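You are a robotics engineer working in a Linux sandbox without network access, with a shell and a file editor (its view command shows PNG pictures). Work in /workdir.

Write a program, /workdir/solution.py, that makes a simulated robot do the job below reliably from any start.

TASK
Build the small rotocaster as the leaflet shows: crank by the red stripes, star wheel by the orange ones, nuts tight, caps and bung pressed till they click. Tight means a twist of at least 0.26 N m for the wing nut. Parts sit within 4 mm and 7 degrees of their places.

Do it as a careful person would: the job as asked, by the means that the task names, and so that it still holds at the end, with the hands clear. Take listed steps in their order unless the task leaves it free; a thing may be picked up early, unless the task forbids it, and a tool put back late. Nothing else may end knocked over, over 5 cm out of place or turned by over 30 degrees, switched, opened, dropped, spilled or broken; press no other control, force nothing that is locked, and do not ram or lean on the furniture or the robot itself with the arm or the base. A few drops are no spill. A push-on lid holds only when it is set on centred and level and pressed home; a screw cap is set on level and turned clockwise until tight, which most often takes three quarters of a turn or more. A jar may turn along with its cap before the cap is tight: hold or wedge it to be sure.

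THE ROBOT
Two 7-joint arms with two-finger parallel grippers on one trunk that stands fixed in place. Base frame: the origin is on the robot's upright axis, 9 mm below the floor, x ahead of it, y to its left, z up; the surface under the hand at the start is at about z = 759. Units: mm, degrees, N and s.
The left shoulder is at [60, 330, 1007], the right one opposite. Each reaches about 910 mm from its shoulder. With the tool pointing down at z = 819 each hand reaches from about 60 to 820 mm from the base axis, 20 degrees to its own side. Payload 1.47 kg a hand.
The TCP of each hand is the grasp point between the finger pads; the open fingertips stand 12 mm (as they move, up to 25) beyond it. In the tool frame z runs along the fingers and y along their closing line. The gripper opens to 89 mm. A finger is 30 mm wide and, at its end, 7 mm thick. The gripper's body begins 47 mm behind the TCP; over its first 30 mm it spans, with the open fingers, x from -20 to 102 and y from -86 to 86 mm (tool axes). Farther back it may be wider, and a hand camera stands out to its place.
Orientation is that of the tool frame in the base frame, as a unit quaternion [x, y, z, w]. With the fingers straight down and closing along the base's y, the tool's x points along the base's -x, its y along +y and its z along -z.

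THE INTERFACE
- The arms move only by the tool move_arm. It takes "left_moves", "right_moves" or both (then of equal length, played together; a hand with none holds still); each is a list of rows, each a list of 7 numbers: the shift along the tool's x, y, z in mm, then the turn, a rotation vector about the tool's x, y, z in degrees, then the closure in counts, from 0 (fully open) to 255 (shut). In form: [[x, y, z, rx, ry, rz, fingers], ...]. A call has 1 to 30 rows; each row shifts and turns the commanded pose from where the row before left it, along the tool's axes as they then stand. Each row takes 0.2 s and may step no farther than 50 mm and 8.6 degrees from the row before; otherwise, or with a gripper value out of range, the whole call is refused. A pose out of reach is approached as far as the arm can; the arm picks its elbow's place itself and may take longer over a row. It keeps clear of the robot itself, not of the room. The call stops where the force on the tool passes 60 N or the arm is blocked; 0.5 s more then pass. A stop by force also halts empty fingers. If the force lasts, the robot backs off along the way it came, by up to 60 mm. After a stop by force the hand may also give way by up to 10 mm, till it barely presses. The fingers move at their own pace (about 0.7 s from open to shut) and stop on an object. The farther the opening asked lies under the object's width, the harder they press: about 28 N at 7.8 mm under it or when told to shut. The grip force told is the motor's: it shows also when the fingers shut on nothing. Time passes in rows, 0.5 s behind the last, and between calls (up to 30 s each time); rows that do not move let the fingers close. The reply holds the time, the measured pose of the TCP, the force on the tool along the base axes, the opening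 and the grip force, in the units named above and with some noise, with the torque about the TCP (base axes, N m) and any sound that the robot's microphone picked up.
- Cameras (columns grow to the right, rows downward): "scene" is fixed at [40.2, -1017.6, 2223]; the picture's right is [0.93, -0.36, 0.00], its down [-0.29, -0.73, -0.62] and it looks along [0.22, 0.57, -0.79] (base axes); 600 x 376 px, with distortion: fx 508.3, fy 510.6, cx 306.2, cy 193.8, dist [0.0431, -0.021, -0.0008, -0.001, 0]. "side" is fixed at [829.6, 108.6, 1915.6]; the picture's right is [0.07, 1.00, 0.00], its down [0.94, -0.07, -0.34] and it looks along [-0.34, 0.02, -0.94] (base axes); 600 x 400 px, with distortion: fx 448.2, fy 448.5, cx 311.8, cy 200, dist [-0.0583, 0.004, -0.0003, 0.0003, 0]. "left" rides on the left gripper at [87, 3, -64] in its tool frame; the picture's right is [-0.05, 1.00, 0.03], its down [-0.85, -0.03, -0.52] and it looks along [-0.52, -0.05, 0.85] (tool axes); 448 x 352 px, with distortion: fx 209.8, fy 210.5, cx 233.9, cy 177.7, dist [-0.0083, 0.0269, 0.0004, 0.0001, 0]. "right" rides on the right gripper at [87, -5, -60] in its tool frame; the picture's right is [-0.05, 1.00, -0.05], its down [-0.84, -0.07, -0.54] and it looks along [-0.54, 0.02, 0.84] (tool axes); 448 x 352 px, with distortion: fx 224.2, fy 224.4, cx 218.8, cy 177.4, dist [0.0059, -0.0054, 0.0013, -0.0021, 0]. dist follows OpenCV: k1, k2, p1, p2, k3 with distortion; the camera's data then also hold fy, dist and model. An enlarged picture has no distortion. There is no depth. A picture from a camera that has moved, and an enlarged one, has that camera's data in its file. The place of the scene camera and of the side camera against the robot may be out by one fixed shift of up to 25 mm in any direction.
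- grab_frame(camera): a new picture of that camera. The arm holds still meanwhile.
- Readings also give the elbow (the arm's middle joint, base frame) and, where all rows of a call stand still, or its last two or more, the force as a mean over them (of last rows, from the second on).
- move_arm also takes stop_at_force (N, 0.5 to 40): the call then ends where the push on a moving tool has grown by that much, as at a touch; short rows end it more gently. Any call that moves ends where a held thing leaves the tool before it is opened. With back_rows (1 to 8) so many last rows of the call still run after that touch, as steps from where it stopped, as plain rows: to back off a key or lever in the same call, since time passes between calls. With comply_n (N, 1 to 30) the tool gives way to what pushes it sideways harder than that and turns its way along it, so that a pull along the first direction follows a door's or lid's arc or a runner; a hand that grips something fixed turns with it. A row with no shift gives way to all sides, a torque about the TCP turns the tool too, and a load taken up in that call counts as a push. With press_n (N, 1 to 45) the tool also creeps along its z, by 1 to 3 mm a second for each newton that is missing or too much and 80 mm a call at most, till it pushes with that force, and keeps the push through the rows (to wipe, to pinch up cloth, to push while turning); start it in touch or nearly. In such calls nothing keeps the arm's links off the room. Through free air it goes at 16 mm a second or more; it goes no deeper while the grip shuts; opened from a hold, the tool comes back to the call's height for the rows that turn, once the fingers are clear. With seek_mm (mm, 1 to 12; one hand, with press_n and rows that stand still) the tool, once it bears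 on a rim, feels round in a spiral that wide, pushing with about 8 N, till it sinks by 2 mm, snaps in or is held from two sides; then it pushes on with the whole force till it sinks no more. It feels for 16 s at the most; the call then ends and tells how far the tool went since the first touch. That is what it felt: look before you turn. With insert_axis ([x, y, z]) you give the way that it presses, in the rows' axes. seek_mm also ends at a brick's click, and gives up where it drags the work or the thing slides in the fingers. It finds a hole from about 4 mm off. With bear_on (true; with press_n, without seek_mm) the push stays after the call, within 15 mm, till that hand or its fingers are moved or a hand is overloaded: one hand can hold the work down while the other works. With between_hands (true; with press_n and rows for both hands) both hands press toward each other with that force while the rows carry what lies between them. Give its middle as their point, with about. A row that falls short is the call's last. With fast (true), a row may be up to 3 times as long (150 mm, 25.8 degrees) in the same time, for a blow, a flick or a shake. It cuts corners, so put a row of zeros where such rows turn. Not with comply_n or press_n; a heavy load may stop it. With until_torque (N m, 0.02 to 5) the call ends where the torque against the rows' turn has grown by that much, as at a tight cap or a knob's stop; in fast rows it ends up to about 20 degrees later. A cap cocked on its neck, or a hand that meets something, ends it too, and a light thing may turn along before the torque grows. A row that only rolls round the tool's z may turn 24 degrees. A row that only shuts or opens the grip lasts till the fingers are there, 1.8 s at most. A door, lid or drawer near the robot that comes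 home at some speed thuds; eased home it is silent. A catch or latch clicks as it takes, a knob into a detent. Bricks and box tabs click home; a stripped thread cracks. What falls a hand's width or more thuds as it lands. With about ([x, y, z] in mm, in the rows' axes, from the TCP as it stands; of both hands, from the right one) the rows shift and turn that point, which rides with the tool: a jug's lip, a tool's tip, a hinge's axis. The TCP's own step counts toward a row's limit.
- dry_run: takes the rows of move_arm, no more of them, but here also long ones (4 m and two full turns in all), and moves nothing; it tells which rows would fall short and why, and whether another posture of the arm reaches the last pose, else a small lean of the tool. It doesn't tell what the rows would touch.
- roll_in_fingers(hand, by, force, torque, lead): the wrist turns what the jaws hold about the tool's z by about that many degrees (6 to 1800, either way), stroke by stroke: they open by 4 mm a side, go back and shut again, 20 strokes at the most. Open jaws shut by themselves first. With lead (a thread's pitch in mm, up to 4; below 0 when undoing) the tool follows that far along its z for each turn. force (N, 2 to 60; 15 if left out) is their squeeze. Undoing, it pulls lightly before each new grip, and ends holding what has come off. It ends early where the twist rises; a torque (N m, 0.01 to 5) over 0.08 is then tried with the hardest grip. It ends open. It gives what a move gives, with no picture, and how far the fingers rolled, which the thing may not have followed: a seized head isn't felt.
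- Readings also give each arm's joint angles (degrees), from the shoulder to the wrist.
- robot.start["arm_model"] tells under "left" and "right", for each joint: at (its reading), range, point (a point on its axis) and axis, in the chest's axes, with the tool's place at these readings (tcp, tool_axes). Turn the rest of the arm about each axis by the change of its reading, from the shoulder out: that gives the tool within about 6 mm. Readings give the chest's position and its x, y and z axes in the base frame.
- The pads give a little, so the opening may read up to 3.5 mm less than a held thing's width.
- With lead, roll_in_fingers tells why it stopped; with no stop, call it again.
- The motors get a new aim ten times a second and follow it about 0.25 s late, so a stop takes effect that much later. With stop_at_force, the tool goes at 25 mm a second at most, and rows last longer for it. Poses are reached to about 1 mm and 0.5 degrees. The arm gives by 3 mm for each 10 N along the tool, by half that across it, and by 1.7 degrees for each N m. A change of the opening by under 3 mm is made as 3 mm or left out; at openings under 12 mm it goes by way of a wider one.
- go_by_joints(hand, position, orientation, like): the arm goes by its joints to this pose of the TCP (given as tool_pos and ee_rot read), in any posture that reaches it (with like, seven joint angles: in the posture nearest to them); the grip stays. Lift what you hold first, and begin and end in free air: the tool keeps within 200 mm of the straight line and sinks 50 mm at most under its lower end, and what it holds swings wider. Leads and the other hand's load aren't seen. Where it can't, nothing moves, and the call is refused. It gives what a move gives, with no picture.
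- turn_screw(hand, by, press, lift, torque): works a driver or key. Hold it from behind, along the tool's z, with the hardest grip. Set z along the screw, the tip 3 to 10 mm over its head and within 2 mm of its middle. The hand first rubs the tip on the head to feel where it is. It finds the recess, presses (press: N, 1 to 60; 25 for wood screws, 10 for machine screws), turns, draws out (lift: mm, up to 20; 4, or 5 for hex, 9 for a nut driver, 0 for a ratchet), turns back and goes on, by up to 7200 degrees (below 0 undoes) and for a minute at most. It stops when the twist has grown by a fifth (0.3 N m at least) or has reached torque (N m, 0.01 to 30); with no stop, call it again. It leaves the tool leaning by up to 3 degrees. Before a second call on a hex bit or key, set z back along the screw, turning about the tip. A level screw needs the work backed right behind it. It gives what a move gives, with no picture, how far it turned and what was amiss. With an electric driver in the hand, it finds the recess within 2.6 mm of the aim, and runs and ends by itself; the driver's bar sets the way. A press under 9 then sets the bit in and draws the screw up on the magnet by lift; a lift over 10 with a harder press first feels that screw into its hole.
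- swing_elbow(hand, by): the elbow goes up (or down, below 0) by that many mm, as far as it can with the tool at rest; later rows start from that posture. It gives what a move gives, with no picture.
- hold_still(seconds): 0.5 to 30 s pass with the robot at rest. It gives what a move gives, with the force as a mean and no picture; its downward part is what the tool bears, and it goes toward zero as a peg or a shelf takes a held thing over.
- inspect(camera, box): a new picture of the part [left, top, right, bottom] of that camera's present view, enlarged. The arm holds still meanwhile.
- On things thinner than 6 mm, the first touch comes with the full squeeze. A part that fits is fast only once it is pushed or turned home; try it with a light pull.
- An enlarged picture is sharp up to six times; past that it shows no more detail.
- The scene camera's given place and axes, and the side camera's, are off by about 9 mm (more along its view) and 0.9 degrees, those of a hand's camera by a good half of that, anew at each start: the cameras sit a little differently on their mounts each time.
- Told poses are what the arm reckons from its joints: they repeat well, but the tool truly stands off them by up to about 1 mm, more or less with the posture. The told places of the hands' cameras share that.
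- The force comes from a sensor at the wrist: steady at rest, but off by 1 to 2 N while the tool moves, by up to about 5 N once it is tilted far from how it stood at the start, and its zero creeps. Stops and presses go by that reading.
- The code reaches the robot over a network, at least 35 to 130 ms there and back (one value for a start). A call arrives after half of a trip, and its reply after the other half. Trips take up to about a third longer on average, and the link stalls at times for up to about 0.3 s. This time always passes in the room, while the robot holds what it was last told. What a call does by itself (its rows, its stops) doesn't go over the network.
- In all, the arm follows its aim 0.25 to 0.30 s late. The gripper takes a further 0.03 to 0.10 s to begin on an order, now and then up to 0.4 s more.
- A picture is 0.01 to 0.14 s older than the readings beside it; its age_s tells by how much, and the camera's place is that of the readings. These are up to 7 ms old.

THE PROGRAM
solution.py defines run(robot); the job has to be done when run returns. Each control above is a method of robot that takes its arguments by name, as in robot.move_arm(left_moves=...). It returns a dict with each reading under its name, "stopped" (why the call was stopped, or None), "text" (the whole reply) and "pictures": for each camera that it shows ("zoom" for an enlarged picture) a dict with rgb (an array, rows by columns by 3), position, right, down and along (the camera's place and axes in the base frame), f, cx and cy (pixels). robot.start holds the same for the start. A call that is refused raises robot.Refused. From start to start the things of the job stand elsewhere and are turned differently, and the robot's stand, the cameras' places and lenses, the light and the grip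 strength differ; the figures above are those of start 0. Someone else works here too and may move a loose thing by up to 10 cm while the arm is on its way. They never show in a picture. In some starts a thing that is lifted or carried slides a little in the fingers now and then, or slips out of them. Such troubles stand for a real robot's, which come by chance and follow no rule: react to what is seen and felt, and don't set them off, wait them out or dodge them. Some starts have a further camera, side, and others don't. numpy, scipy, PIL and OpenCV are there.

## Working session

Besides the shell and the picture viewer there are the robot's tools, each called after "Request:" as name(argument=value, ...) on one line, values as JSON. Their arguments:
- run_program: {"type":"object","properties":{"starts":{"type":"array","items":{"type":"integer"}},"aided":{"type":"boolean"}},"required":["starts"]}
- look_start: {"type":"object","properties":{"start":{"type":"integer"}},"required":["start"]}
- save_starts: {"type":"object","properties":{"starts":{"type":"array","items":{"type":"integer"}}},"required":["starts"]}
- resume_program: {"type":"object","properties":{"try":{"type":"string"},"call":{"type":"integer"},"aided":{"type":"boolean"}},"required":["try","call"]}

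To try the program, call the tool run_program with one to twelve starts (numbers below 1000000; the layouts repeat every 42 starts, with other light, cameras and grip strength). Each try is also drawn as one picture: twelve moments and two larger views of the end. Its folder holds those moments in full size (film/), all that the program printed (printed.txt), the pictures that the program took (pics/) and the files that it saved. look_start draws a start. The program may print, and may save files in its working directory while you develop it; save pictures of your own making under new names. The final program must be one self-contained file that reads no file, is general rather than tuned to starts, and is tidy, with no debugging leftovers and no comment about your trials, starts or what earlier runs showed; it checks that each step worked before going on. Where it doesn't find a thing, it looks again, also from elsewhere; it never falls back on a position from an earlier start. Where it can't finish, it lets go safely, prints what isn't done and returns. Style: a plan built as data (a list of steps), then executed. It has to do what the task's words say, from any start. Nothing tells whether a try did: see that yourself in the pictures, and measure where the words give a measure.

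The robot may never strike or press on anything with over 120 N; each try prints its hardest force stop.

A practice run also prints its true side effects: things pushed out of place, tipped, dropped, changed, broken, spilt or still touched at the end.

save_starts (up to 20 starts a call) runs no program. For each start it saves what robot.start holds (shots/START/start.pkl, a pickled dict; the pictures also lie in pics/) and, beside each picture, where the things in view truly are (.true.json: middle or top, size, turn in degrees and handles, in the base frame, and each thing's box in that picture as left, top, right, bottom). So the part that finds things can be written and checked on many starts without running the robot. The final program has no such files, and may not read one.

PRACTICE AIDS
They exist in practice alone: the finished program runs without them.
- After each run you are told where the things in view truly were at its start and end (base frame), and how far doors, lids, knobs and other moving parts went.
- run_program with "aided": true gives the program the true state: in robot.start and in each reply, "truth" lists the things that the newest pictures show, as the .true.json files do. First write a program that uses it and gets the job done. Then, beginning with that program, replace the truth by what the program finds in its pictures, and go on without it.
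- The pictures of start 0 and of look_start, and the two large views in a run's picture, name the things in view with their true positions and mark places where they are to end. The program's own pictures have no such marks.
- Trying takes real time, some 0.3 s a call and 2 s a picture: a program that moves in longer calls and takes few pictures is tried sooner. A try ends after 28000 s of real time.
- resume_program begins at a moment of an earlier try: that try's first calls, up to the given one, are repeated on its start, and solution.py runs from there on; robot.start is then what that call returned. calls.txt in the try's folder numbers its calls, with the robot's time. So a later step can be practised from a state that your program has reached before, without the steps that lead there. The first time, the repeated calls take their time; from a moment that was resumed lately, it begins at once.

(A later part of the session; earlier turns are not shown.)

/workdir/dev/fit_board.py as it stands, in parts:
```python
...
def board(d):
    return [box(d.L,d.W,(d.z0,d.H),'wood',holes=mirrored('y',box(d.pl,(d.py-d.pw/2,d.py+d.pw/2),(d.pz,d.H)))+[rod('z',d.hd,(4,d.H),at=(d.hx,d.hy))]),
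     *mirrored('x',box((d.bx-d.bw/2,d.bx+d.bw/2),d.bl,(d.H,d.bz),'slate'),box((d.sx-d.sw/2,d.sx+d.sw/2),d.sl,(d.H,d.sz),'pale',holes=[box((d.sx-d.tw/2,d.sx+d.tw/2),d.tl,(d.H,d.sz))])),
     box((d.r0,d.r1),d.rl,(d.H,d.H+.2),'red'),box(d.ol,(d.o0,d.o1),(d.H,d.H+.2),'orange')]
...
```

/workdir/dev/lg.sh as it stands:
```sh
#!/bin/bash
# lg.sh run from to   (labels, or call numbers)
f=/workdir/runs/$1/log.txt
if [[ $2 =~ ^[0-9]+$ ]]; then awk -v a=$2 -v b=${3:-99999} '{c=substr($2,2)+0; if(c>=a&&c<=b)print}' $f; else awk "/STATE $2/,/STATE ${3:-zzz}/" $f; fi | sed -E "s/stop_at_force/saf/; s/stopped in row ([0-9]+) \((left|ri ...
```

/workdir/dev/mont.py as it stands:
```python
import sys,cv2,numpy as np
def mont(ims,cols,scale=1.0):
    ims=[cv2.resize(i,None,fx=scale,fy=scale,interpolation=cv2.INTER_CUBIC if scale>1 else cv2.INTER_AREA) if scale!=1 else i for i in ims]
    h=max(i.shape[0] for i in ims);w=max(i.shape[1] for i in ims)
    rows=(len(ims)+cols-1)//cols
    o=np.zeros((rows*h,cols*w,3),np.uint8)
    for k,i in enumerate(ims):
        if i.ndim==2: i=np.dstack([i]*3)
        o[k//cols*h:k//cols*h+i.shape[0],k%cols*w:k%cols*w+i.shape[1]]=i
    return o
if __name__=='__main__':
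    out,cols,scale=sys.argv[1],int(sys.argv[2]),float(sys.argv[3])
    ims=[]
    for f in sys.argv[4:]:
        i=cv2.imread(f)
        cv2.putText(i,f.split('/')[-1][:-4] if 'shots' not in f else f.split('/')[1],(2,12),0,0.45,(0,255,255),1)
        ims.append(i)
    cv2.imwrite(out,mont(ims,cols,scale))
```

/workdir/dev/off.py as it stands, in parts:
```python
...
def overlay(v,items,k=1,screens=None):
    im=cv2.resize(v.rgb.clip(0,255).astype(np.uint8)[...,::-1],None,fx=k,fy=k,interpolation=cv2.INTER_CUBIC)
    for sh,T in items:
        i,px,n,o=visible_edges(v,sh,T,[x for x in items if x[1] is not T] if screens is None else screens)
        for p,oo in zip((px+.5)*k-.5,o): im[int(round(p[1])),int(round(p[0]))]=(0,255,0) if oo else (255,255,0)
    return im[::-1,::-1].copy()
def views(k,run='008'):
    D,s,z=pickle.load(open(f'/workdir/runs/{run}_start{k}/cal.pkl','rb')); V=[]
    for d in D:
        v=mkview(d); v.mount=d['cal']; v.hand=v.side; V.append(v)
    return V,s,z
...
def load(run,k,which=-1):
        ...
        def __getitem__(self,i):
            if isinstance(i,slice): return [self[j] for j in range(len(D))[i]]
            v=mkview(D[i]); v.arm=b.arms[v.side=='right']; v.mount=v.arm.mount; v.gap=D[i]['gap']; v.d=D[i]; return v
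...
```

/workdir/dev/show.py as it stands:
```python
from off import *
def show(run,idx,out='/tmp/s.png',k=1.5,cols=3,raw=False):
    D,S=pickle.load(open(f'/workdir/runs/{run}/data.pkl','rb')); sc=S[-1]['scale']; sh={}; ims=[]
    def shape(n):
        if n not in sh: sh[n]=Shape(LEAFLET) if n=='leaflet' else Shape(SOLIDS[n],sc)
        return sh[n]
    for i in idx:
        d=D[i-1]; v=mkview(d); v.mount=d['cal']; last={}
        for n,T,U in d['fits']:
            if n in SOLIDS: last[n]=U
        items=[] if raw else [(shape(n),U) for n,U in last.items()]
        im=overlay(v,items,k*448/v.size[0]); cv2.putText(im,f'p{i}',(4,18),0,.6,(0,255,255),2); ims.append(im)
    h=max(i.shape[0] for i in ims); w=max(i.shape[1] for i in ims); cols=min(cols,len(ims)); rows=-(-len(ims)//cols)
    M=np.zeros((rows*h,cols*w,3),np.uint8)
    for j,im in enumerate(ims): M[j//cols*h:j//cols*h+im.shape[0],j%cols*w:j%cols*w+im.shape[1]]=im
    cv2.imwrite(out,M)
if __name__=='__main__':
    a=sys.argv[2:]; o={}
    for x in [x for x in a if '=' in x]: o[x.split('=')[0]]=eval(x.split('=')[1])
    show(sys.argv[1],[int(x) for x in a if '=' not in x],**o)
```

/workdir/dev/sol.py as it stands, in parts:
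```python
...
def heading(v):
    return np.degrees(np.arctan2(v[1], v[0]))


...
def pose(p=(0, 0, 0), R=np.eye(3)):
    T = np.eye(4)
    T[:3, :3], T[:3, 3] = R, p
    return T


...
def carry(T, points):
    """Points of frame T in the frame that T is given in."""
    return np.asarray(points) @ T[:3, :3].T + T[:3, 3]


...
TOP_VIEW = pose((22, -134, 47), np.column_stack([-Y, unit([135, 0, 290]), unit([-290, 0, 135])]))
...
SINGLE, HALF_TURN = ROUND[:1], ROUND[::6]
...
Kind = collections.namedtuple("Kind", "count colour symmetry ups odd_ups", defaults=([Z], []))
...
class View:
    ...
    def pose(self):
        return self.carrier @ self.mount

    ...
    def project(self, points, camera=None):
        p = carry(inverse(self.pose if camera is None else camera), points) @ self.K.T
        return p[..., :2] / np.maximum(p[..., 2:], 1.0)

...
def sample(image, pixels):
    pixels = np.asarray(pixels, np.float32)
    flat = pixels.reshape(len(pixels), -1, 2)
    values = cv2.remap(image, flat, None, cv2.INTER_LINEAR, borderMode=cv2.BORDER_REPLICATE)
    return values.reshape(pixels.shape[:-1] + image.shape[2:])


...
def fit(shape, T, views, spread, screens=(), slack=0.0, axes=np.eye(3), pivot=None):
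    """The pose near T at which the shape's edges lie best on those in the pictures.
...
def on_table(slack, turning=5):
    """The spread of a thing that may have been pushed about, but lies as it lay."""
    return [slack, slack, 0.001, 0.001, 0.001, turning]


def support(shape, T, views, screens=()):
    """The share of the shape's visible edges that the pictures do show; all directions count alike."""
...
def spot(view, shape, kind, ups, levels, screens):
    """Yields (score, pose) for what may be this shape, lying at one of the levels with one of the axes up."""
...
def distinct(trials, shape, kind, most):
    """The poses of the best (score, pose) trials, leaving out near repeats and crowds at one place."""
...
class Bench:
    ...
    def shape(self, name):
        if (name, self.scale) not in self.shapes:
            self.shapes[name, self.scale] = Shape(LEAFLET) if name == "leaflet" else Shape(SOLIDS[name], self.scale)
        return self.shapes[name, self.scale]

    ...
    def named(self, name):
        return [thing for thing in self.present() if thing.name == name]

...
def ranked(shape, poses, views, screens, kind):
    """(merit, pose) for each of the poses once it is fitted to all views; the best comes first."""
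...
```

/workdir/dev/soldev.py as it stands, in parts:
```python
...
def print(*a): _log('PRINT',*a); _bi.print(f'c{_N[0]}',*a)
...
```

```bash
cd /workdir && dev/lg.sh 018_start0 185 262 | head -50; echo; dev/lg.sh 018_start3 70 135 | head -40; cd dev; python3 show.py 018_start1 25 26 27 28 k=0.8 cols=4
```

```text
[c185 p52] host board [-.1 -.3 .] [-. -. -.] sup .93
[c185 p52] CHECK short 1.3 [-.5 -.5 .] [. -. -.]
[c185 p52] == STATE plain-side upright
[c185 p52] take upright right 5.2 [22, 22] w 26.09 [715. -182. 833.]
[c187 p53] sight upright [.6 -. .2] [-. -. .1] sup .73
[c196 p54] hand upright [-.6 -.1 .2] [.3 .2 .] sup .81
[c197 p55] sight board [-. -.5 -.] [. -. -.] sup .84
[c201 p56] hand upright [-.2 -.1 .2] [.1 .1 -.1] sup .91
[c201 p56] host board [.1 .3 .2] [-. . .] sup .86
[c206 p56] r {saf: 3} TOUCH [597.3 175. 909.2] F [-.8 1.8 -.5] M [-.06 -.2 -.09] g 25.9
[c207 p56] r {p5.599999971591327} [597.8 175.1 909.2] F [-2.4 -.5 5.8] M [-.18 .01 -.05] g 25.9
[c207 p56] SHORT -.52
[c208 p56] r {p1.0} [597.4 174.9 909.2] F [-.3 2.7 1.1] M [-.03 -.19 -.05] g 25.9
[c210 p57] hand upright [. . .] [. . .] sup .69
[c210 p57] PRINT plain-side upright: the upright cant be made out in the hand
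[c212 p57] set_down [495. -60. 765.]
[c215 p57] go_b r
[c217 p58] hand upright [.2 -.2 .2] [.1 .2 .1] sup .89
[c220 p58] r {saf: 2.5} TOUCH [494.8 -53.9 901.1] F [.1 .5 -.8] M [-.13 . -.01] g 25.9
[c223 p58] (state)
[c223 p58] take upright left .48 [0, 0] w 13.97 [494. -58. 825.]
[c225 p58] go_b r
[c229 p59] sight upright [.4 -.1 .] [. . -.5] sup .76
[c236 p60] hand upright [-.5 -.3 .1] [.4 .3 -.1] sup .8
[c237 p61] sight board [-.2 .2 .] [. -. .] sup .86
[c241 p62] hand upright [-.4 .3 .4] [-.2 .3 .] sup .82
[c241 p62] host board [. .3 .9] [-. . .1] sup .92
[c246 p62] l {saf: 3} TOUCH [602.2 177.7 921.3] F [-.1 .4 .1] M [-.05 -.02 .] g 13.9
[c247 p62] l {p7.100000043841809} [602.7 177.5 905.2] F [-.1 .6 .] M [-.09 -.01 .01] g 13.9
[c249 p62] l {saf: 3} TOUCH [602.8 177.2 890.4] F [-.5 .5 .7] M [-.04 -.05 .02] g 13.9
[c250 p62] l {p7.100000043841809} [603.2 176.7 890.3] F [-2.4 .9 6.9] M [.03 .19 .09] g 13.9
[c250 p62] SHORT .2
[c251 p62] l {p1.1000000438418094} [603. 176.7 891.2] F [-.1 .5 .2] M [-.08 -.03 .01] g 13.9
[c253 p63] hand upright [1.6 -.3 7.4] [.4 1.2 -.1] sup .9
[c253 p63] host board [-.3 .1 .4] [. -. .] sup .92
[c253 p63] (state)
[c257 p64] host board [-.2 -. .2] [. -. .] sup .93
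[c257 p64] CHECK short -.14 [-.2 -.5 .] [. . .]
[c257 p64] == STATE outer frame
[c257 p64] take outer frame left .46 [0, 0] w 13.23 [645. 540. 772.]
[c259 p65] sight outer frame [.2 -1.1 .] [. . .] sup .76

[c71 p24] go_b l
[c73 p24] go_b r
[c74 p25] blue [6.12 50.81]
[c74 p25] leaflet (black cap, blue cap)
[c75 p26] == STATE peg
[c75 p26] take peg right .08 [0, 0] w 13.04 [535. -431. 765.]
[c77 p27] sight peg [.1 .7 -.] [-. -. -.8] sup .83
[c83 p28] hand peg [1.4 -.1 -.9] [.2 .5 .] sup .93
[c84 p29] sight board [-1.4 1.3 .] [. . .1] sup .33
[c84 p29] PRINT peg: the board isnt where it was
[c86 p29] set_down [360. -145. 750.]
[c88 p30] hand peg [.6 . -.5] [. -.4 -.] sup .94
[c91 p30] r {saf: 2.5} TOUCH [358.2 -144.8 790.3] F [.1 .2 .3] M [-.03 .02 .01] g 12.8
[c94 p30] (state)
[c100 p33] take peg right .08 [0, 0] w 13.04 [360. -145. 765.]
[c102 p34] sight peg [-2.2 -.3 .] [-. . -.3] sup .84
[c111 p35] hand peg [1.4 -. -1.] [-.4 .7 -.] sup .91
[c112 p36] sight board [-.5 2.7 -.] [. . .] sup .52
[c116 p37] hand peg [.2 . -.1] [-.1 -.1 .] sup .92
[c116 p37] host board [-1.7 -2.2 -.5] [. . .] sup .77
[c121 p37] r {saf: 3} TOUCH [519.3 -13.8 810.5] F [.1 -.2 .2] M [.02 .02 .01] g 12.8
[c122 p37] r {p6.699999983633941} [520.3 -13.1 810.5] F [.1 -.8 5.8] M [. .08 .01] g 12.8
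[c122 p37] SHORT 16.55
[c123 p37] r {p1.0} [518.8 -14.2 810.5] F [.3 -.3 .5] M [-.01 .07 .01] g 12.8
[c126 p38] hand peg [. -. -.1] [.1 -.1 .] sup .91
[c126 p38] host board [-2.1 -.9 .6] [-. . -.6] sup .64
[c130 p38] r {saf: 3} TOUCH [518.7 -15.8 810.6] F [-.2 . .4] M [. .02 .] g 12.8
[c131 p38] r {p9.699999944953145} [519.6 -14.5 810.4] F [-1. -1.1 9.] M [-.14 .15 .01] g 12.8
[c131 p38] SHORT 17.63
[c132 p38] r {p3.699999944953145} [518.9 -15.1 810.3] F [.3 -.1 3.] M [-.02 -.01 .01] g 12.8
[c135 p39] hand peg [-.1 . -.1] [.1 -.1 .] sup .92
[c135 p39] host board [-1.1 -1.8 -1.3] [-. -. -.7] sup .8
```

View /tmp/s.png

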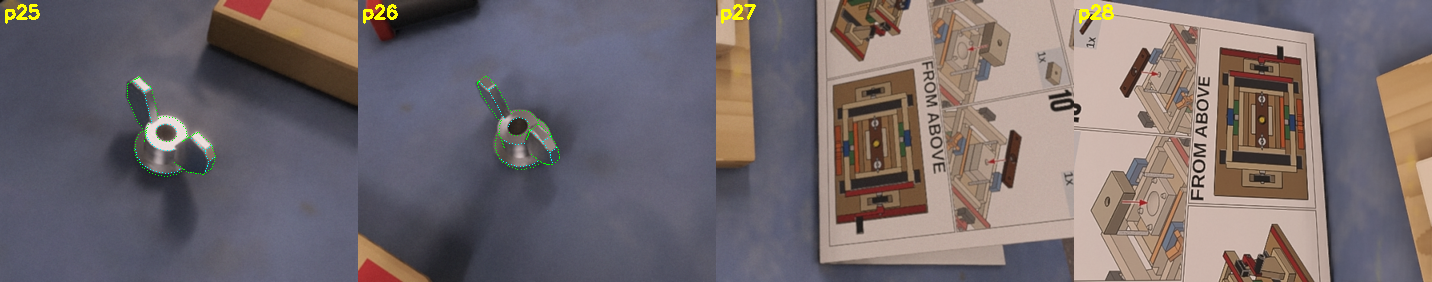

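```bash
cd /workdir && sed -i 's/s\/press_n: \/p\/;/s\/press_n: ([0-9]+)[.0-9]*\/p\\1\/;/' dev/lg.sh && dev/lg.sh 018_start0 358 520 | grep -v "go_b\|{p1}\|(state)" | head -90
```

```text
[c360 p83] host upright [-1. .6 .2] [.1 -. -.] sup .86
[c360 p83] CHECK short 1.18 [.5 .1 .] [-. -. -.]
[c360 p83] == STATE plain-side uprights cap
[c360 p83] take blue cap right 2.21 [0, 0] w 35.96 [602. -143. 766.]
[c362 p84] sight blue cap [.3 -.2 -.] [. -. .8] sup .87
[c369 p84] PRINT plain-side uprights cap: the fingers missed the blue cap
[c371 p84] take blue cap right 2.21 [0, 0] w 35.96 [602. -143. 766.]
[c374 p85] sight blue cap [-2.2 .7 -.] [. . -.6] sup .25
[c374 p85] PRINT plain-side uprights cap: the blue cap isnt where it was
[c382 p88] cand blue cap False (0.63, [669, -116, 766]) (0.62, [669, -115, 766]) (0.5, [680, -92, 766]) (0.43, [673, -105, 759])
[c382 p88] take blue cap right 2.21 [0, 0] w 35.96 [673. -108. 766.]
[c385 p89] sight blue cap [-.3 -.4 .] [. -. -1.4] sup .92
[c392 p89] set_down [488. -53. 772.]
[c395 p90] hand blue cap [-1.1 -. .6] [-. . .] sup .88
[c398 p90] r {saf: 2.5} TOUCH [494.8 -58.8 787.4] F [.1 . .4] M [.03 .02 .02] g 36.4
[c401 p90] take blue cap right 24.95 [60, 30] w 35.96 [495. -59. 766.]
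[c404 p91] sight blue cap [.6 .2 1.] [.3 -. -.2] sup .8
[c409 p91] set_down [490. -55. 765.]
[c412 p92] hand blue cap [.9 -.4 .] [-.1 10.4 .] sup .81
[c415 p92] r {saf: 2.5} TOUCH [489.6 -77.6 787.5] F [-.8 . .7] M [-.02 -.1 -.06] g 36.4
[c418 p92] take blue cap left 1.99 [0, 0] w 35.96 [490. -55. 768.]
[c423 p93] sight blue cap [-1.4 2.2 .] [. . -2.] sup .42
[c430 p96] examine blue cap .0 [490. -54.7 768.3] [. . 1.]
[c430 p96] PRINT plain-side uprights cap: the blue cap isnt where it was
[c438 p99] cand blue cap False (0.69, [489, -39, 766]) (0.52, [489, -14, 766]) (0.5, [488, -29, 759])
[c438 p99] take blue cap left 2.21 [0, 0] w 35.96 [489. -30. 766.]
[c440 p100] sight blue cap [.3 -.2 -.] [. . -.2] sup .92
[c447 p100] set_down [306. -60. 772.]
[c449 p101] hand blue cap [-.9 -.1 .4] [-. .7 .] sup .89
[c452 p101] l {saf: 2.5} TOUCH [315.5 -60.4 787.3] F [-.1 .8 .2] M [-.12 -.03 .01] g 36.4
[c455 p101] take blue cap left 26.39 [60, 30] w 35.96 [316. -61. 766.]
[c457 p102] sight blue cap [.3 .2 .6] [-.2 -. .1] sup .82
[c464 p102] set_down [315. -60. 765.]
[c467 p103] hand blue cap [1. -.1 -.3] [-. -.2 .1] sup .9
[c470 p103] l {saf: 2.5} TOUCH [314.8 -40.5 788.3] F [1.7 .8 -.9] M [-.22 .26 -.11] g 36.4
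[c473 p103] take blue cap left 1.59 [0, 0] w 35.96 [315. -60. 768.]
[c475 p104] sight blue cap [1.2 -1.6 -.] [. . -3.7] sup .91
[c484 p105] hand blue cap [-.3 -.1 .1] [-. .7 .] sup .9
[c485 p106] sight upright [-.6 .5 .] [-. . -.] sup .73
[c489 p107] hand blue cap [.1 .1 -.1] [. .4 .] sup .88
[c489 p107] host upright [.1 .1 -.2] [.1 -. .1] sup .8
[c492 p107] l {saf: 3} TOUCH [608.8 178.4 923.3] F [.2 .5 .] M [-.08 . .02] g 36.4
[c493 p107] l {p5} [610. 178.4 923.2] F [-.1 .2 5.1] M [-.01 .01 .02] g 36.4
[c493 p107] SHORT .59
[c496 p108] hand blue cap [. -.1 -.] [-.1 .8 .1] sup .83
[c496 p108] host upright [.3 .6 -.2] [-.4 . -.4] sup .81
[c500 p109] host upright [-1.2 .1 -1.3] [. -.2 .] sup .82
[c500 p109] CHECK short 1.02 [-.2 1.6 .] [. . .]
[c505 p109] l {saf: 4} TOUCH [604.6 177.3 937.1] F [-.4 .7 .1] M [-.07 -.04 .01] g .0
[c506 p109] l {p11} {heard: snap} [605.5 177.2 935.7] F [-1.6 1.9 11.1] M [.05 .05 .02] g .0
[c512 p110] host upright [1.3 -.6 -.2] [.1 . -.1] sup .85
[c512 p110] CHECK short .49 [-.5 -. .] [. . .]
[c512 p110] == STATE orange-side frame cap
[c512 p110] take black cap left 2.21 [0, 0] w 35.96 [389. -105. 766.]
[c514 p111] sight black cap [.1 -.1 -.] [. -. .] sup .93
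[c519 p111] set_down [360. -76. 772.]
```

```bash
cd /workdir && dev/lg.sh 018_start0 520 850 | grep -v "go_b\|{p1}\|(state)\|set_down\|saf: 2.5\| sight .* sup .[789]" | head -110
```

```text
[c521 p112] hand black cap [-1.2 -.1 .3] [.1 -.2 -.] sup .88
[c527 p112] take black cap left 26.01 [45, 45] w 35.96 [361. -85. 766.]
[c541 p114] hand black cap [1.7 .4 -1.6] [-.1 .9 .1] sup .9
[c542 p115] sight outer frame [-.9 1. .9] [.1 -. .1] sup .67
[c546 p116] hand black cap [.2 .1 -.2] [-. -.1 .] sup .88
[c546 p116] host outer frame [.6 -.7 -1.3] [-.1 -. -.1] sup .79
[c548 p116] l {saf: 3} TOUCH [458.8 231. 912.] F [1.7 2.8 -1.6] M [-.54 .11 -.2] g 36.4
[c549 p116] l {p4} [459.3 231.3 911.6] F [1.9 3.1 3.] M [-.62 .1 -.19] g 36.4
[c549 p116] SHORT .72
[c552 p117] hand black cap [-.4 . .1] [-. -1.3 .] sup .91
[c552 p117] host outer frame [-.6 -.7 -.2] [. . -.] sup .83
[c556 p118] host outer frame [.3 -.4 -.7] [.1 -.1 .] sup .82
[c556 p118] CHECK short 2.16 [.4 .7 -.] [-. . .]
[c561 p118] l {saf: 4} TOUCH [466.4 208.6 936.8] F [-.8 .7 -.3] M [-.08 -.11 .01] g .0
[c562 p118] l {p10} [466.9 208.4 936.5] F [-3.1 1.3 11.4] M [-.08 .1 .] g .0
[c563 p118] l {p18} [467.2 208.3 936.2] F [-5.3 1.9 19.5] M [-.12 .13 -.01] g .0
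[c564 p118] l {p26} [467.1 208.2 936.] F [-5.3 3.6 26.7] M [-.12 .13 -.01] g .0
[c565 p118] l {p34} [467.1 208.6 935.8] F [-7.2 2.9 36.] M [-.23 .21 -.01] g .0
[c566 p118] l {p43} [467.1 208.5 935.6] F [-8.3 4.6 43.8] M [-.24 .16 -.02] g .0
[c567 p118] l {p43} {heard: snap} [466.5 209.9 935.] F [-4.6 5.6 46.1] M [-.18 .39 .02] g .0
[c573 p119] host outer frame [.1 -1.2 .1] [. . -.1] sup .81
[c573 p119] CHECK short 2.35 [.5 .1 -.] [-. . .]
[c573 p119] == STATE plain-side frame cap
[c573 p119] take black cap right 22.41 [52, 37] w 35.96 [647. -410. 766.]
[c582 p121] hand black cap [-.6 -.1 -.3] [.3 -6.2 -.4] sup .92
[c587 p123] hand black cap [-.1 .1 .1] [.1 -.2 .] sup .83
[c587 p123] host outer frame [-.2 -.3 -.6] [-. . .] sup .84
[c592 p123] r {saf: 3} TOUCH [512.8 51.2 919.7] F [-.7 -.6 1.6] M [.04 -.09 -.03] g 36.4
[c593 p123] r {p6} [512.7 51.4 918.1] F [-.5 -.3 5.3] M [.12 -.04 -.03] g 36.4
[c595 p123] r {saf: 3} TOUCH [513.8 51.6 919.6] F [-1.5 -1.2 3.6] M [.1 -.05 -.02] g 36.4
[c596 p123] r {p6} [513.6 51.5 917.9] F [-1.6 -1.2 6.] M [.15 -.01 -.01] g 36.4
[c598 p123] r {saf: 3} TOUCH [513.6 51.6 919.3] F [-1.3 -.9 3.5] M [.1 -.05 -.01] g 36.4
[c599 p123] r {p6} [513.7 51.5 917.9] F [-1.6 -1.4 5.6] M [.13 .02 .02] g 36.4
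[c601 p123] r {saf: 3} TOUCH [513.8 51.6 919.1] F [-1.3 -.8 3.9] M [.08 -.04 .] g 36.4
[c602 p123] r {p6} [513.7 51.6 917.9] F [-1.2 -.9 5.6] M [.16 . -.01] g 36.4
[c604 p123] r {saf: 3} TOUCH [514.1 51.6 919.1] F [-1.1 -.8 3.7] M [.1 -.03 .] g 36.4
[c605 p123] r {p6} [513.6 51.4 917.8] F [-1.4 -.9 6.1] M [.13 -.02 -.01] g 36.4
[c607 p123] r {saf: 3} TOUCH [513.5 51.5 919.1] F [-.9 -.4 3.5] M [.07 -.06 -.03] g 36.4
[c608 p123] r {p6} [513.4 51.6 917.7] F [-1.1 -.9 6.2] M [.16 -.02 -.02] g 36.4
[c610 p123] r {saf: 3} TOUCH [513.6 51.4 918.7] F [-1. -.6 3.7] M [.1 -.04 -.01] g 36.4
[c611 p123] r {p6} [514.1 51.8 917.7] F [-1.8 -1.3 6.2] M [.14 -.01 -.01] g 36.4
[c613 p123] r {saf: 3} TOUCH [514.1 51.6 918.8] F [-1.2 -.6 3.7] M [.08 -.04 .] g 36.4
[c614 p123] r {p6} [514.1 51.9 917.5] F [-1. -1.4 5.9] M [.13 -.02 -.01] g 36.4
[c615 p123] SHORT 2.2
[c618 p124] hand black cap [-.4 . .3] [.1 -.2 .1] sup .82
[c618 p124] host outer frame [-1.6 -1.8 .4] [. -. .1] sup .75
[c622 p125] host outer frame [-.4 .2 .6] [-. . -.] sup .43
[c622 p125] CHECK short 2.5 [-.5 1.9 .] [. . -.]
[c627 p125] r {saf: 4} TOUCH [506.5 70.4 936.4] F [-.2 . .4] M [.01 -.02 .02] g .0
[c628 p125] r {p11} [507.2 71. 936.] F [-3.2 -1.8 11.4] M [-.06 .04 .05] g .0
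[c629 p125] r {p19} {heard: snap} [507.4 70.7 934.9] F [-3.6 -3.6 19.2] M [-.08 .1 .03] g .0
[c635 p126] host outer frame [.3 -.4 .2] [-. -. .1] sup .55
[c635 p126] CHECK short .98 [-.5 .3 .] [. . -.]
[c635 p126] == STATE crank
[c635 p126] take crank right .86 [0, 0] w 16.58 [611. -46. 767.]
[c648 p128] hand crank [-.7 -. -.4] [.2 .8 -.1] sup .79
[c653 p130] hand crank [.2 -.1 -.1] [.1 .3 .1] sup .81
[c653 p130] host outer frame [. .5 -.1] [-. . -.] sup .75
[c659 p130] r {p6} [316.4 142.1 914.2] F [-6.1 -2.2 .2] M [-.08 .12 -.29] g 16.3
[c659 p130] SHORT -3.37
[c662 p131] hand crank [-.1 .1 .1] [-. -. .] sup .71
[c662 p131] host outer frame [-1.7 .7 -1.1] [. -. -.] sup .76
[c666 p132] host outer frame [-.1 .3 -.9] [-. -. .] sup .89
[c666 p132] CHECK short -.04 [-. -.5 .] [-. . -.]
[c666 p132] == STATE star wheel
[c666 p132] take star wheel right 4.82 [15, 15] w 39.5 [648. -293. 779.]
[c675 p134] hand star wheel [-.2 . -.4] [.1 -.5 -.] sup .78
[c680 p136] hand star wheel [8.1 . 11.3] [-.1 34.3 .1] sup .65
[c680 p136] host inner frame [-.2 .1 -.5] [. -. .] sup .57
[c685 p136] r {saf: 3} TOUCH [463.2 225. 935.5] F [-1. -.9 2.1] M [-.07 -.14 -.09] g 39.6
[c686 p136] r {p6} [463.9 217.5 935.8] F [-2.2 3.5 2.2] M [.09 -.08 -.07] g 39.6
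[c686 p136] SHORT -2.61
[c689 p137] hand star wheel [.1 -. -.2] [. .3 -.] sup .81
[c689 p137] host inner frame [1.2 -. -2.3] [-. -. .] sup .86
[c690 p137] r {} {heard: thud} [463.9 219.1 936.3] F [-1. -.4 .9] M [-.02 -.11 -.09] g 60.4
[c693 p138] host inner frame [.5 . -.4] [-. -. -.] sup .94
[c701 p141] examine star wheel .16 [484.6 222.2 891.5] [-.41 -.52 -.75]
[c701 p141] PRINT star wheel: the star wheel doesnt sit in its place
[c709 p144] cand star wheel False (0.65, [433, 294, 766]) (0.15, [695, -301, 796])
[c709 p144] take star wheel left 25.27 [37, 53] w 39.5 [433. 294. 766.]
[c718 p146] hand star wheel [.1 -.2 -.4] [-. .1 .] sup .88
[c723 p148] hand star wheel [-. . -.1] [. -.2 .] sup .85
[c723 p148] host inner frame [.4 .4 -1.2] [-.1 . .1] sup .76
[c726 p148] l {p8} [455.5 248.7 884.9] F [.4 8.8 -3.7] M [-.61 .12 -.3] g 40.0
[c726 p148] SHORT -3.49
[c727 p148] l {p2} [454.7 249.3 885.] F [2.4 3.5 -3.5] M [-.57 .16 -.34] g 40.0
[c729 p149] hand star wheel [-. -. .] [. .1 .1] sup .89
[c729 p149] host inner frame [-.1 .7 -.2] [.1 . -.1] sup .38
[c733 p150] host inner frame [-.4 .4 -1.] [. -. -.] sup .85
[c733 p150] CHECK short .88 [.2 -.9 .] [-. -. .]
[c733 p150] == STATE lower mould
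[c733 p150] take lower mould right 4.31 [0, 0] w 50.12 [495. -390. 772.]
[c743 p152] hand lower mould [.3 -.1 -.4] [. -. .] sup .92
[c748 p154] hand lower mould [.1 . -.1] [-. -. -.] sup .9
[c748 p154] host inner frame [.7 -.2 -.6] [-.1 . .1] sup .88
[c753 p154] r {saf: 3} TOUCH [487.3 141.9 915.4] F [. .1 .] M [.05 . .03] g 50.4
[c754 p154] r {p5} [487.4 142. 915.3] F [-1. -1.3 4.3] M [. .05 .04] g 50.4
[c754 p154] SHORT -.65
[c757 p155] hand lower mould [-.1 -. -.1] [. -.4 .1] sup .91
[c757 p155] host inner frame [1.2 -.2 -.4] [-.1 -. .1] sup .86
[c761 p156] host inner frame [.8 -.3 .] [-. . .] sup .91
[c761 p156] CHECK short -.12 [-.4 -.4 .] [-. -. .]
[c761 p156] == STATE upper mould
[c761 p156] take upper mould right .45 [0, 0] w 50.12 [367. -430. 769.]
[c771 p158] hand upper mould [-.3 .1 -.1] [-. -. .1] sup .97
[c776 p160] hand upper mould [.1 . -.] [. . -.] sup .92
[c776 p160] host lower mould [-.3 -.3 -.2] [. -. .] sup .85
[c778 p160] r {saf: 3} TOUCH [488.2 143.1 931.1] F [-.1 .1 .2] M [.02 -.02 .03] g 49.9
[c779 p160] r {p5} [488.4 143.2 931.1] F [-1.3 -1.2 5.5] M [-.12 .04 .02] g 49.9
[c779 p160] SHORT -.04
```

```bash
cd /workdir && dev/lg.sh 018_start0 800 850 | grep -v "go_b\|(state)\|set_down\|saf: 2.5\| sight .* sup .[789]" | cut -c1-170| head -40; cd dev;  python3 show.py 018_start0 92 136 63 57 170 171 k=1.1 cols=3
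```

```text
[c803 p166] hand batten [. . -.1] [-. .1 -.] sup .88
[c803 p166] host inner frame [-.3 -.2 -.3] [-. -. .] sup .71
[c808 p166] r {saf: 3} TOUCH [486.9 142.2 953.7] F [-.2 .1 .5] M [. -.05 .02] g 29.5
[c809 p166] r {p6} [487. 142.5 953.5] F [-.6 .2 6.5] M [-.09 -.08 .01] g 29.5
[c809 p166] SHORT .2
[c810 p166] r {p1} [486.9 141.8 953.6] F [-.1 .1 .6] M [.01 -.08 .02] g 29.5
[c812 p167] hand batten [. . -.1] [-. . .] sup .87
[c812 p167] host inner frame [.6 -.2 -.3] [. . .1] sup .79
[c816 p168] host inner frame [-.5 -.1 -.] [. . .] sup .75
[c816 p168] CHECK short 1.42 [-.5 -.3 -.] [. -. .]
[c816 p168] == STATE first wing nut
[c816 p168] take wing nut right 1.19 [0, 0] w 2.98 [374. -183. 769.]
[c827 p170] hand wing nut [.2 .1 .3] [-. -.4 .] sup .81
[c832 p172] hand wing nut [.1 -.2 -.2] [. 1.2 -.] sup .81
[c832 p172] host inner frame [.4 -.2 -.5] [. -. .] sup .87
[c836 p172] r {saf: 3} TOUCH [443.7 128.8 975.5] F [-.1 .1 .2] M [.07 -.12 .03] g 3.1
[c837 p172] r {p3} [443.7 129. 975.4] F [-1.2 -1.7 4.5] M [.05 -.09 .02] g 3.1
[c837 p172] SHORT 5.21
[c838 p172] r {p1} [443.7 128.8 975.5] F [.1 -.2 .3] M [.1 -.1 .02] g 3.1
[c840 p173] hand wing nut [.1 -.1 -.1] [. .7 -.] sup .84
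[c840 p173] host inner frame [1.1 -.3 -.4] [-. . -.] sup .91
[c841 p173] r {p1} stopped in row 19 (right hand): the held thing left the tool; the commanded pose is now the measured one [443.7 130.6 983.] F [-.4 .6 .7] M [. -.03 .02
[c841 p173] PRINT left 13.43
[c842 p173] r {p3, until_torque: .1} [445.3 126.2 982.4] F [1.4 -.7 3.7] M [-.02 -.06 .04] g .0
[c843 p173] r {p3, until_torque: .1} [444.9 126.4 982.4] F [1.1 -.9 3.3] M [-.04 -.06 .04] g .0
[c848 p173] PRINT first wing nut: the fingers missed the nuts wings
[c849 p173] r {} stopped in row 3 (right hand): the held thing left the tool; the commanded pose is now the measured one [444.5 128.8 998.] F [-.1 -.4 -.3] M [.08 -.02 .0
```

View /tmp/s.png

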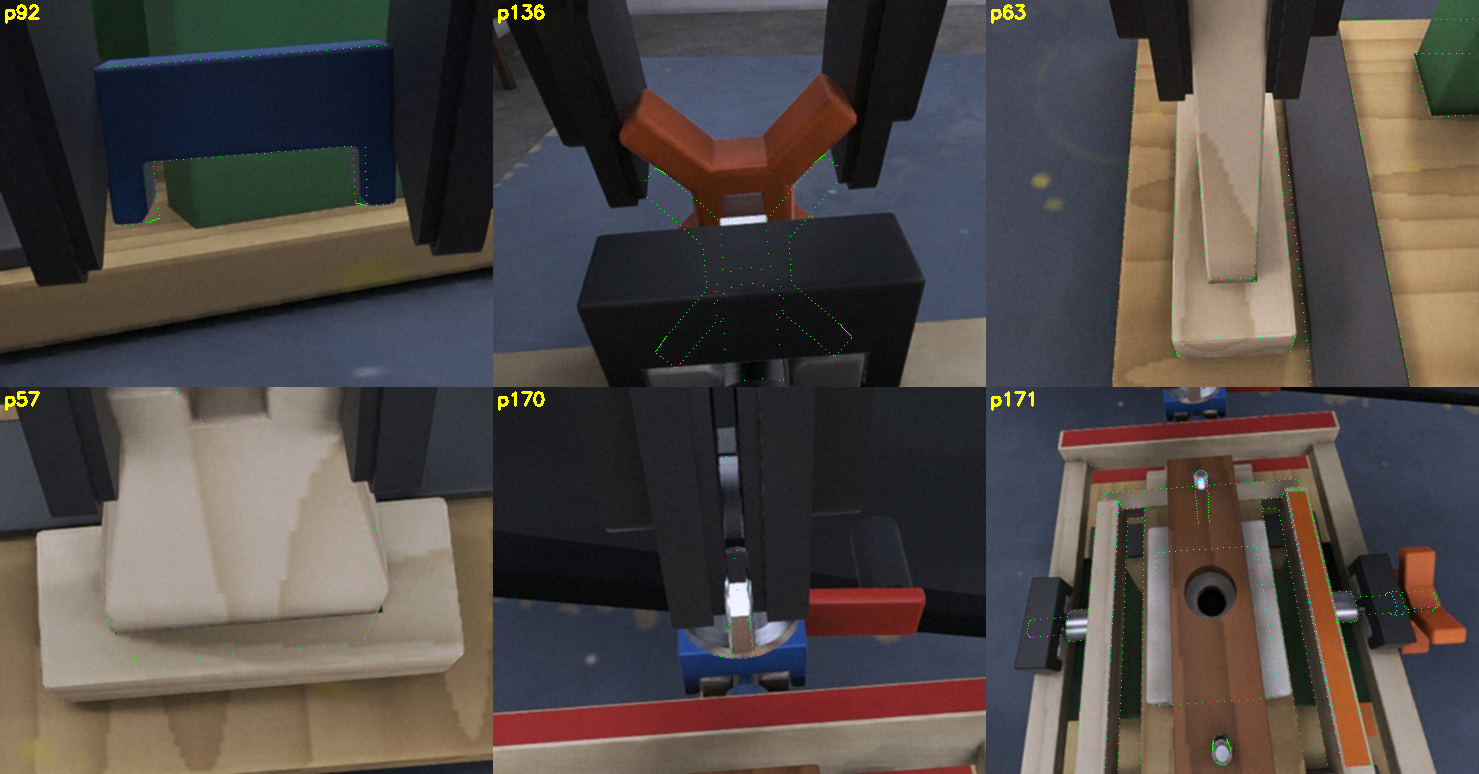

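```bash
cd /workdir/dev && cat > tmp.py <<'E'
from off import *
b,V=load(18,3,94); views=V[30:33]; board=b.placed['board']; kind=Kind(1,'red',SINGLE)
trials = [trial for view in views for trial in spot(view, board.shape, kind, [Z], [b.table], [])]
for T in distinct(trials, board.shape, kind, 4):
    o=[T[:2,3].round(),round(heading(T[:3,0]))]
    for it in range(3):
        s,T=ranked(board.shape,[T],views,[],kind)[0]; o+=['|',round(s,2),T[:2,3].round(1),round(heading(T[:3,0]),1)]
    print(*o)
ims=[overlay(v,[(board.shape,T)],.8) for v in views]
for k in (0,1,3):
    b,V=load(18,k); dr=b.named('leaflet')[0].pose@TOP_VIEW
    n=[int(l.split()[2][1:-1]) for l in open(f'/workdir/runs/018_start{k}/log.txt') if ']  blue ' in l]
    for i in n[:3]:
        view=V[i-1]
        across, up = np.meshgrid(np.arange(-85, 85, 0.5), np.arange(-60, 60, 0.5))
        flat=sample(cv2.GaussianBlur(view.rgb, (0, 0), 1), view.project(carry(dr, np.dstack([across, up, 0 * up]))))
        logs=np.log(flat+8); br,bl=logs.mean(-1),logs[...,2]-logs[...,0]; bl-=np.median(bl[br>np.percentile(br,80)]); br-=np.percentile(br,85)
        ims.append(np.vstack([flat[::-1,:,::-1],np.dstack([bl>0.3,br<-0.3,bl<-0.3])[::-1]*255]).astype(np.uint8)[::2,::2])
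h=max(i.shape[0] for i in ims); cv2.imwrite('/tmp/s.png',np.hstack([np.pad(i,((0,h-i.shape[0]),(0,0),(0,0))) for i in ims]))
E
python3 tmp.py
```

```text
[501. -11.] -6 | 0.59 [502.3 -11.6] -6.5 | 0.59 [502.3 -11.6] -6.5 | 0.59 [502.3 -11.6] -6.5
[507. -22.] -36 | 0.19 [500.2 -20. ] -35.8 | 0.19 [499.1 -20.8] -35.9 | 0.18 [503.4 -23.5] -35.1
[417. -29.] -96 | 0.14 [441.  -24.5] -95.6 | 0.15 [443.4 -24.6] -96.3 | 0.15 [443.4 -24.7] -96.3
[479. -38.] -66 | 0.13 [479.3 -23.8] -65.6 | 0.13 [486.9 -14.4] -64.9 | 0.14 [491.6 -17.1] -64.4
```

View /tmp/s.png

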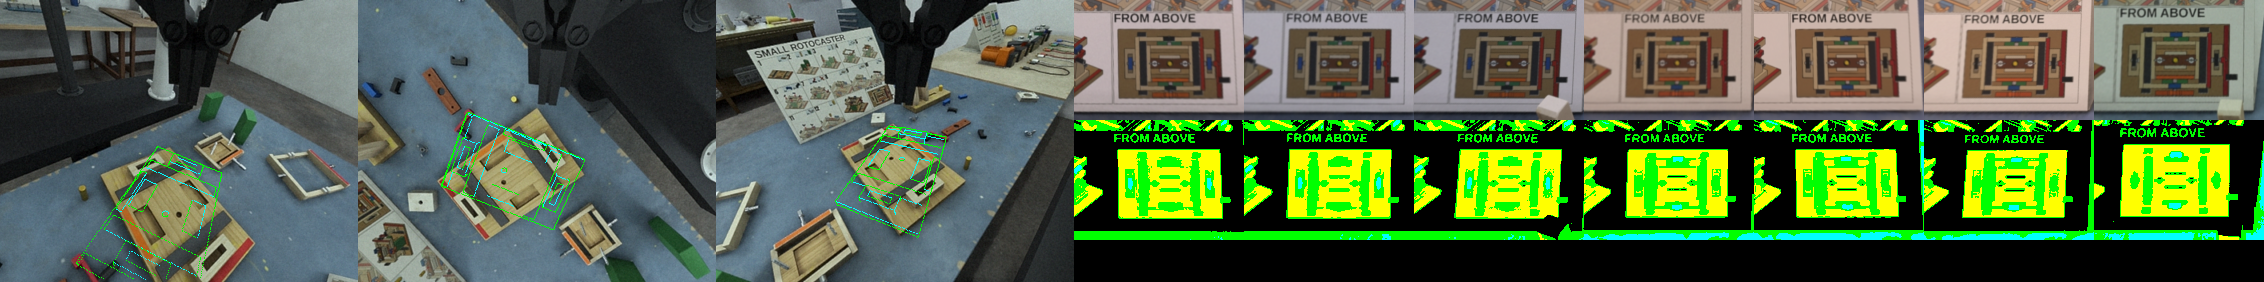

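```bash
cd /workdir/dev && cat > tmp.py <<'E'
from off import *
b,V=load(18,3,94); views=V[30:33]; board=b.placed['board']
T=dict(list.__getitem__(V,35)['things'])['board']; print(T[:3,3],heading(T[:3,0]),T[2,:3],b.table, board.pose[:3,3],board.pose[2,:3])
for v in views+[V[35]]:
    U=fit(board.shape,T,[v],on_table(8),[],15); U=fit(board.shape,U,[v],on_table(3),[],5); print(U[:3,3],heading(U[:3,0]),support(board.shape,T,[v]),support(board.shape,U,[v]))
cv2.imwrite('/tmp/s.png',np.hstack([overlay(v,[(board.shape,T)],1.3) for v in (views[1],V[35])]))
E
python3 tmp.py
```

```text
[502.29 -11.57 740.34] -6.479744610240657 [0. 0. 1.] 743.5085424919381 [458.82  38.72 743.51] [0. 0. 1.]
[501.45 -11.34 740.34] -6.586473156326803 0.615425942174839 0.6819950798851475
[502.59 -11.25 740.34] -6.53606122085807 0.7793376469247799 0.7820939716072484
[502.73 -13.24 740.34] -6.486730930590248 0.6337531988064934 0.7523924964733432
[501.46 -14.19 740.34] -6.4935632733341295 0.33298237845933243 0.5144334098840418
```

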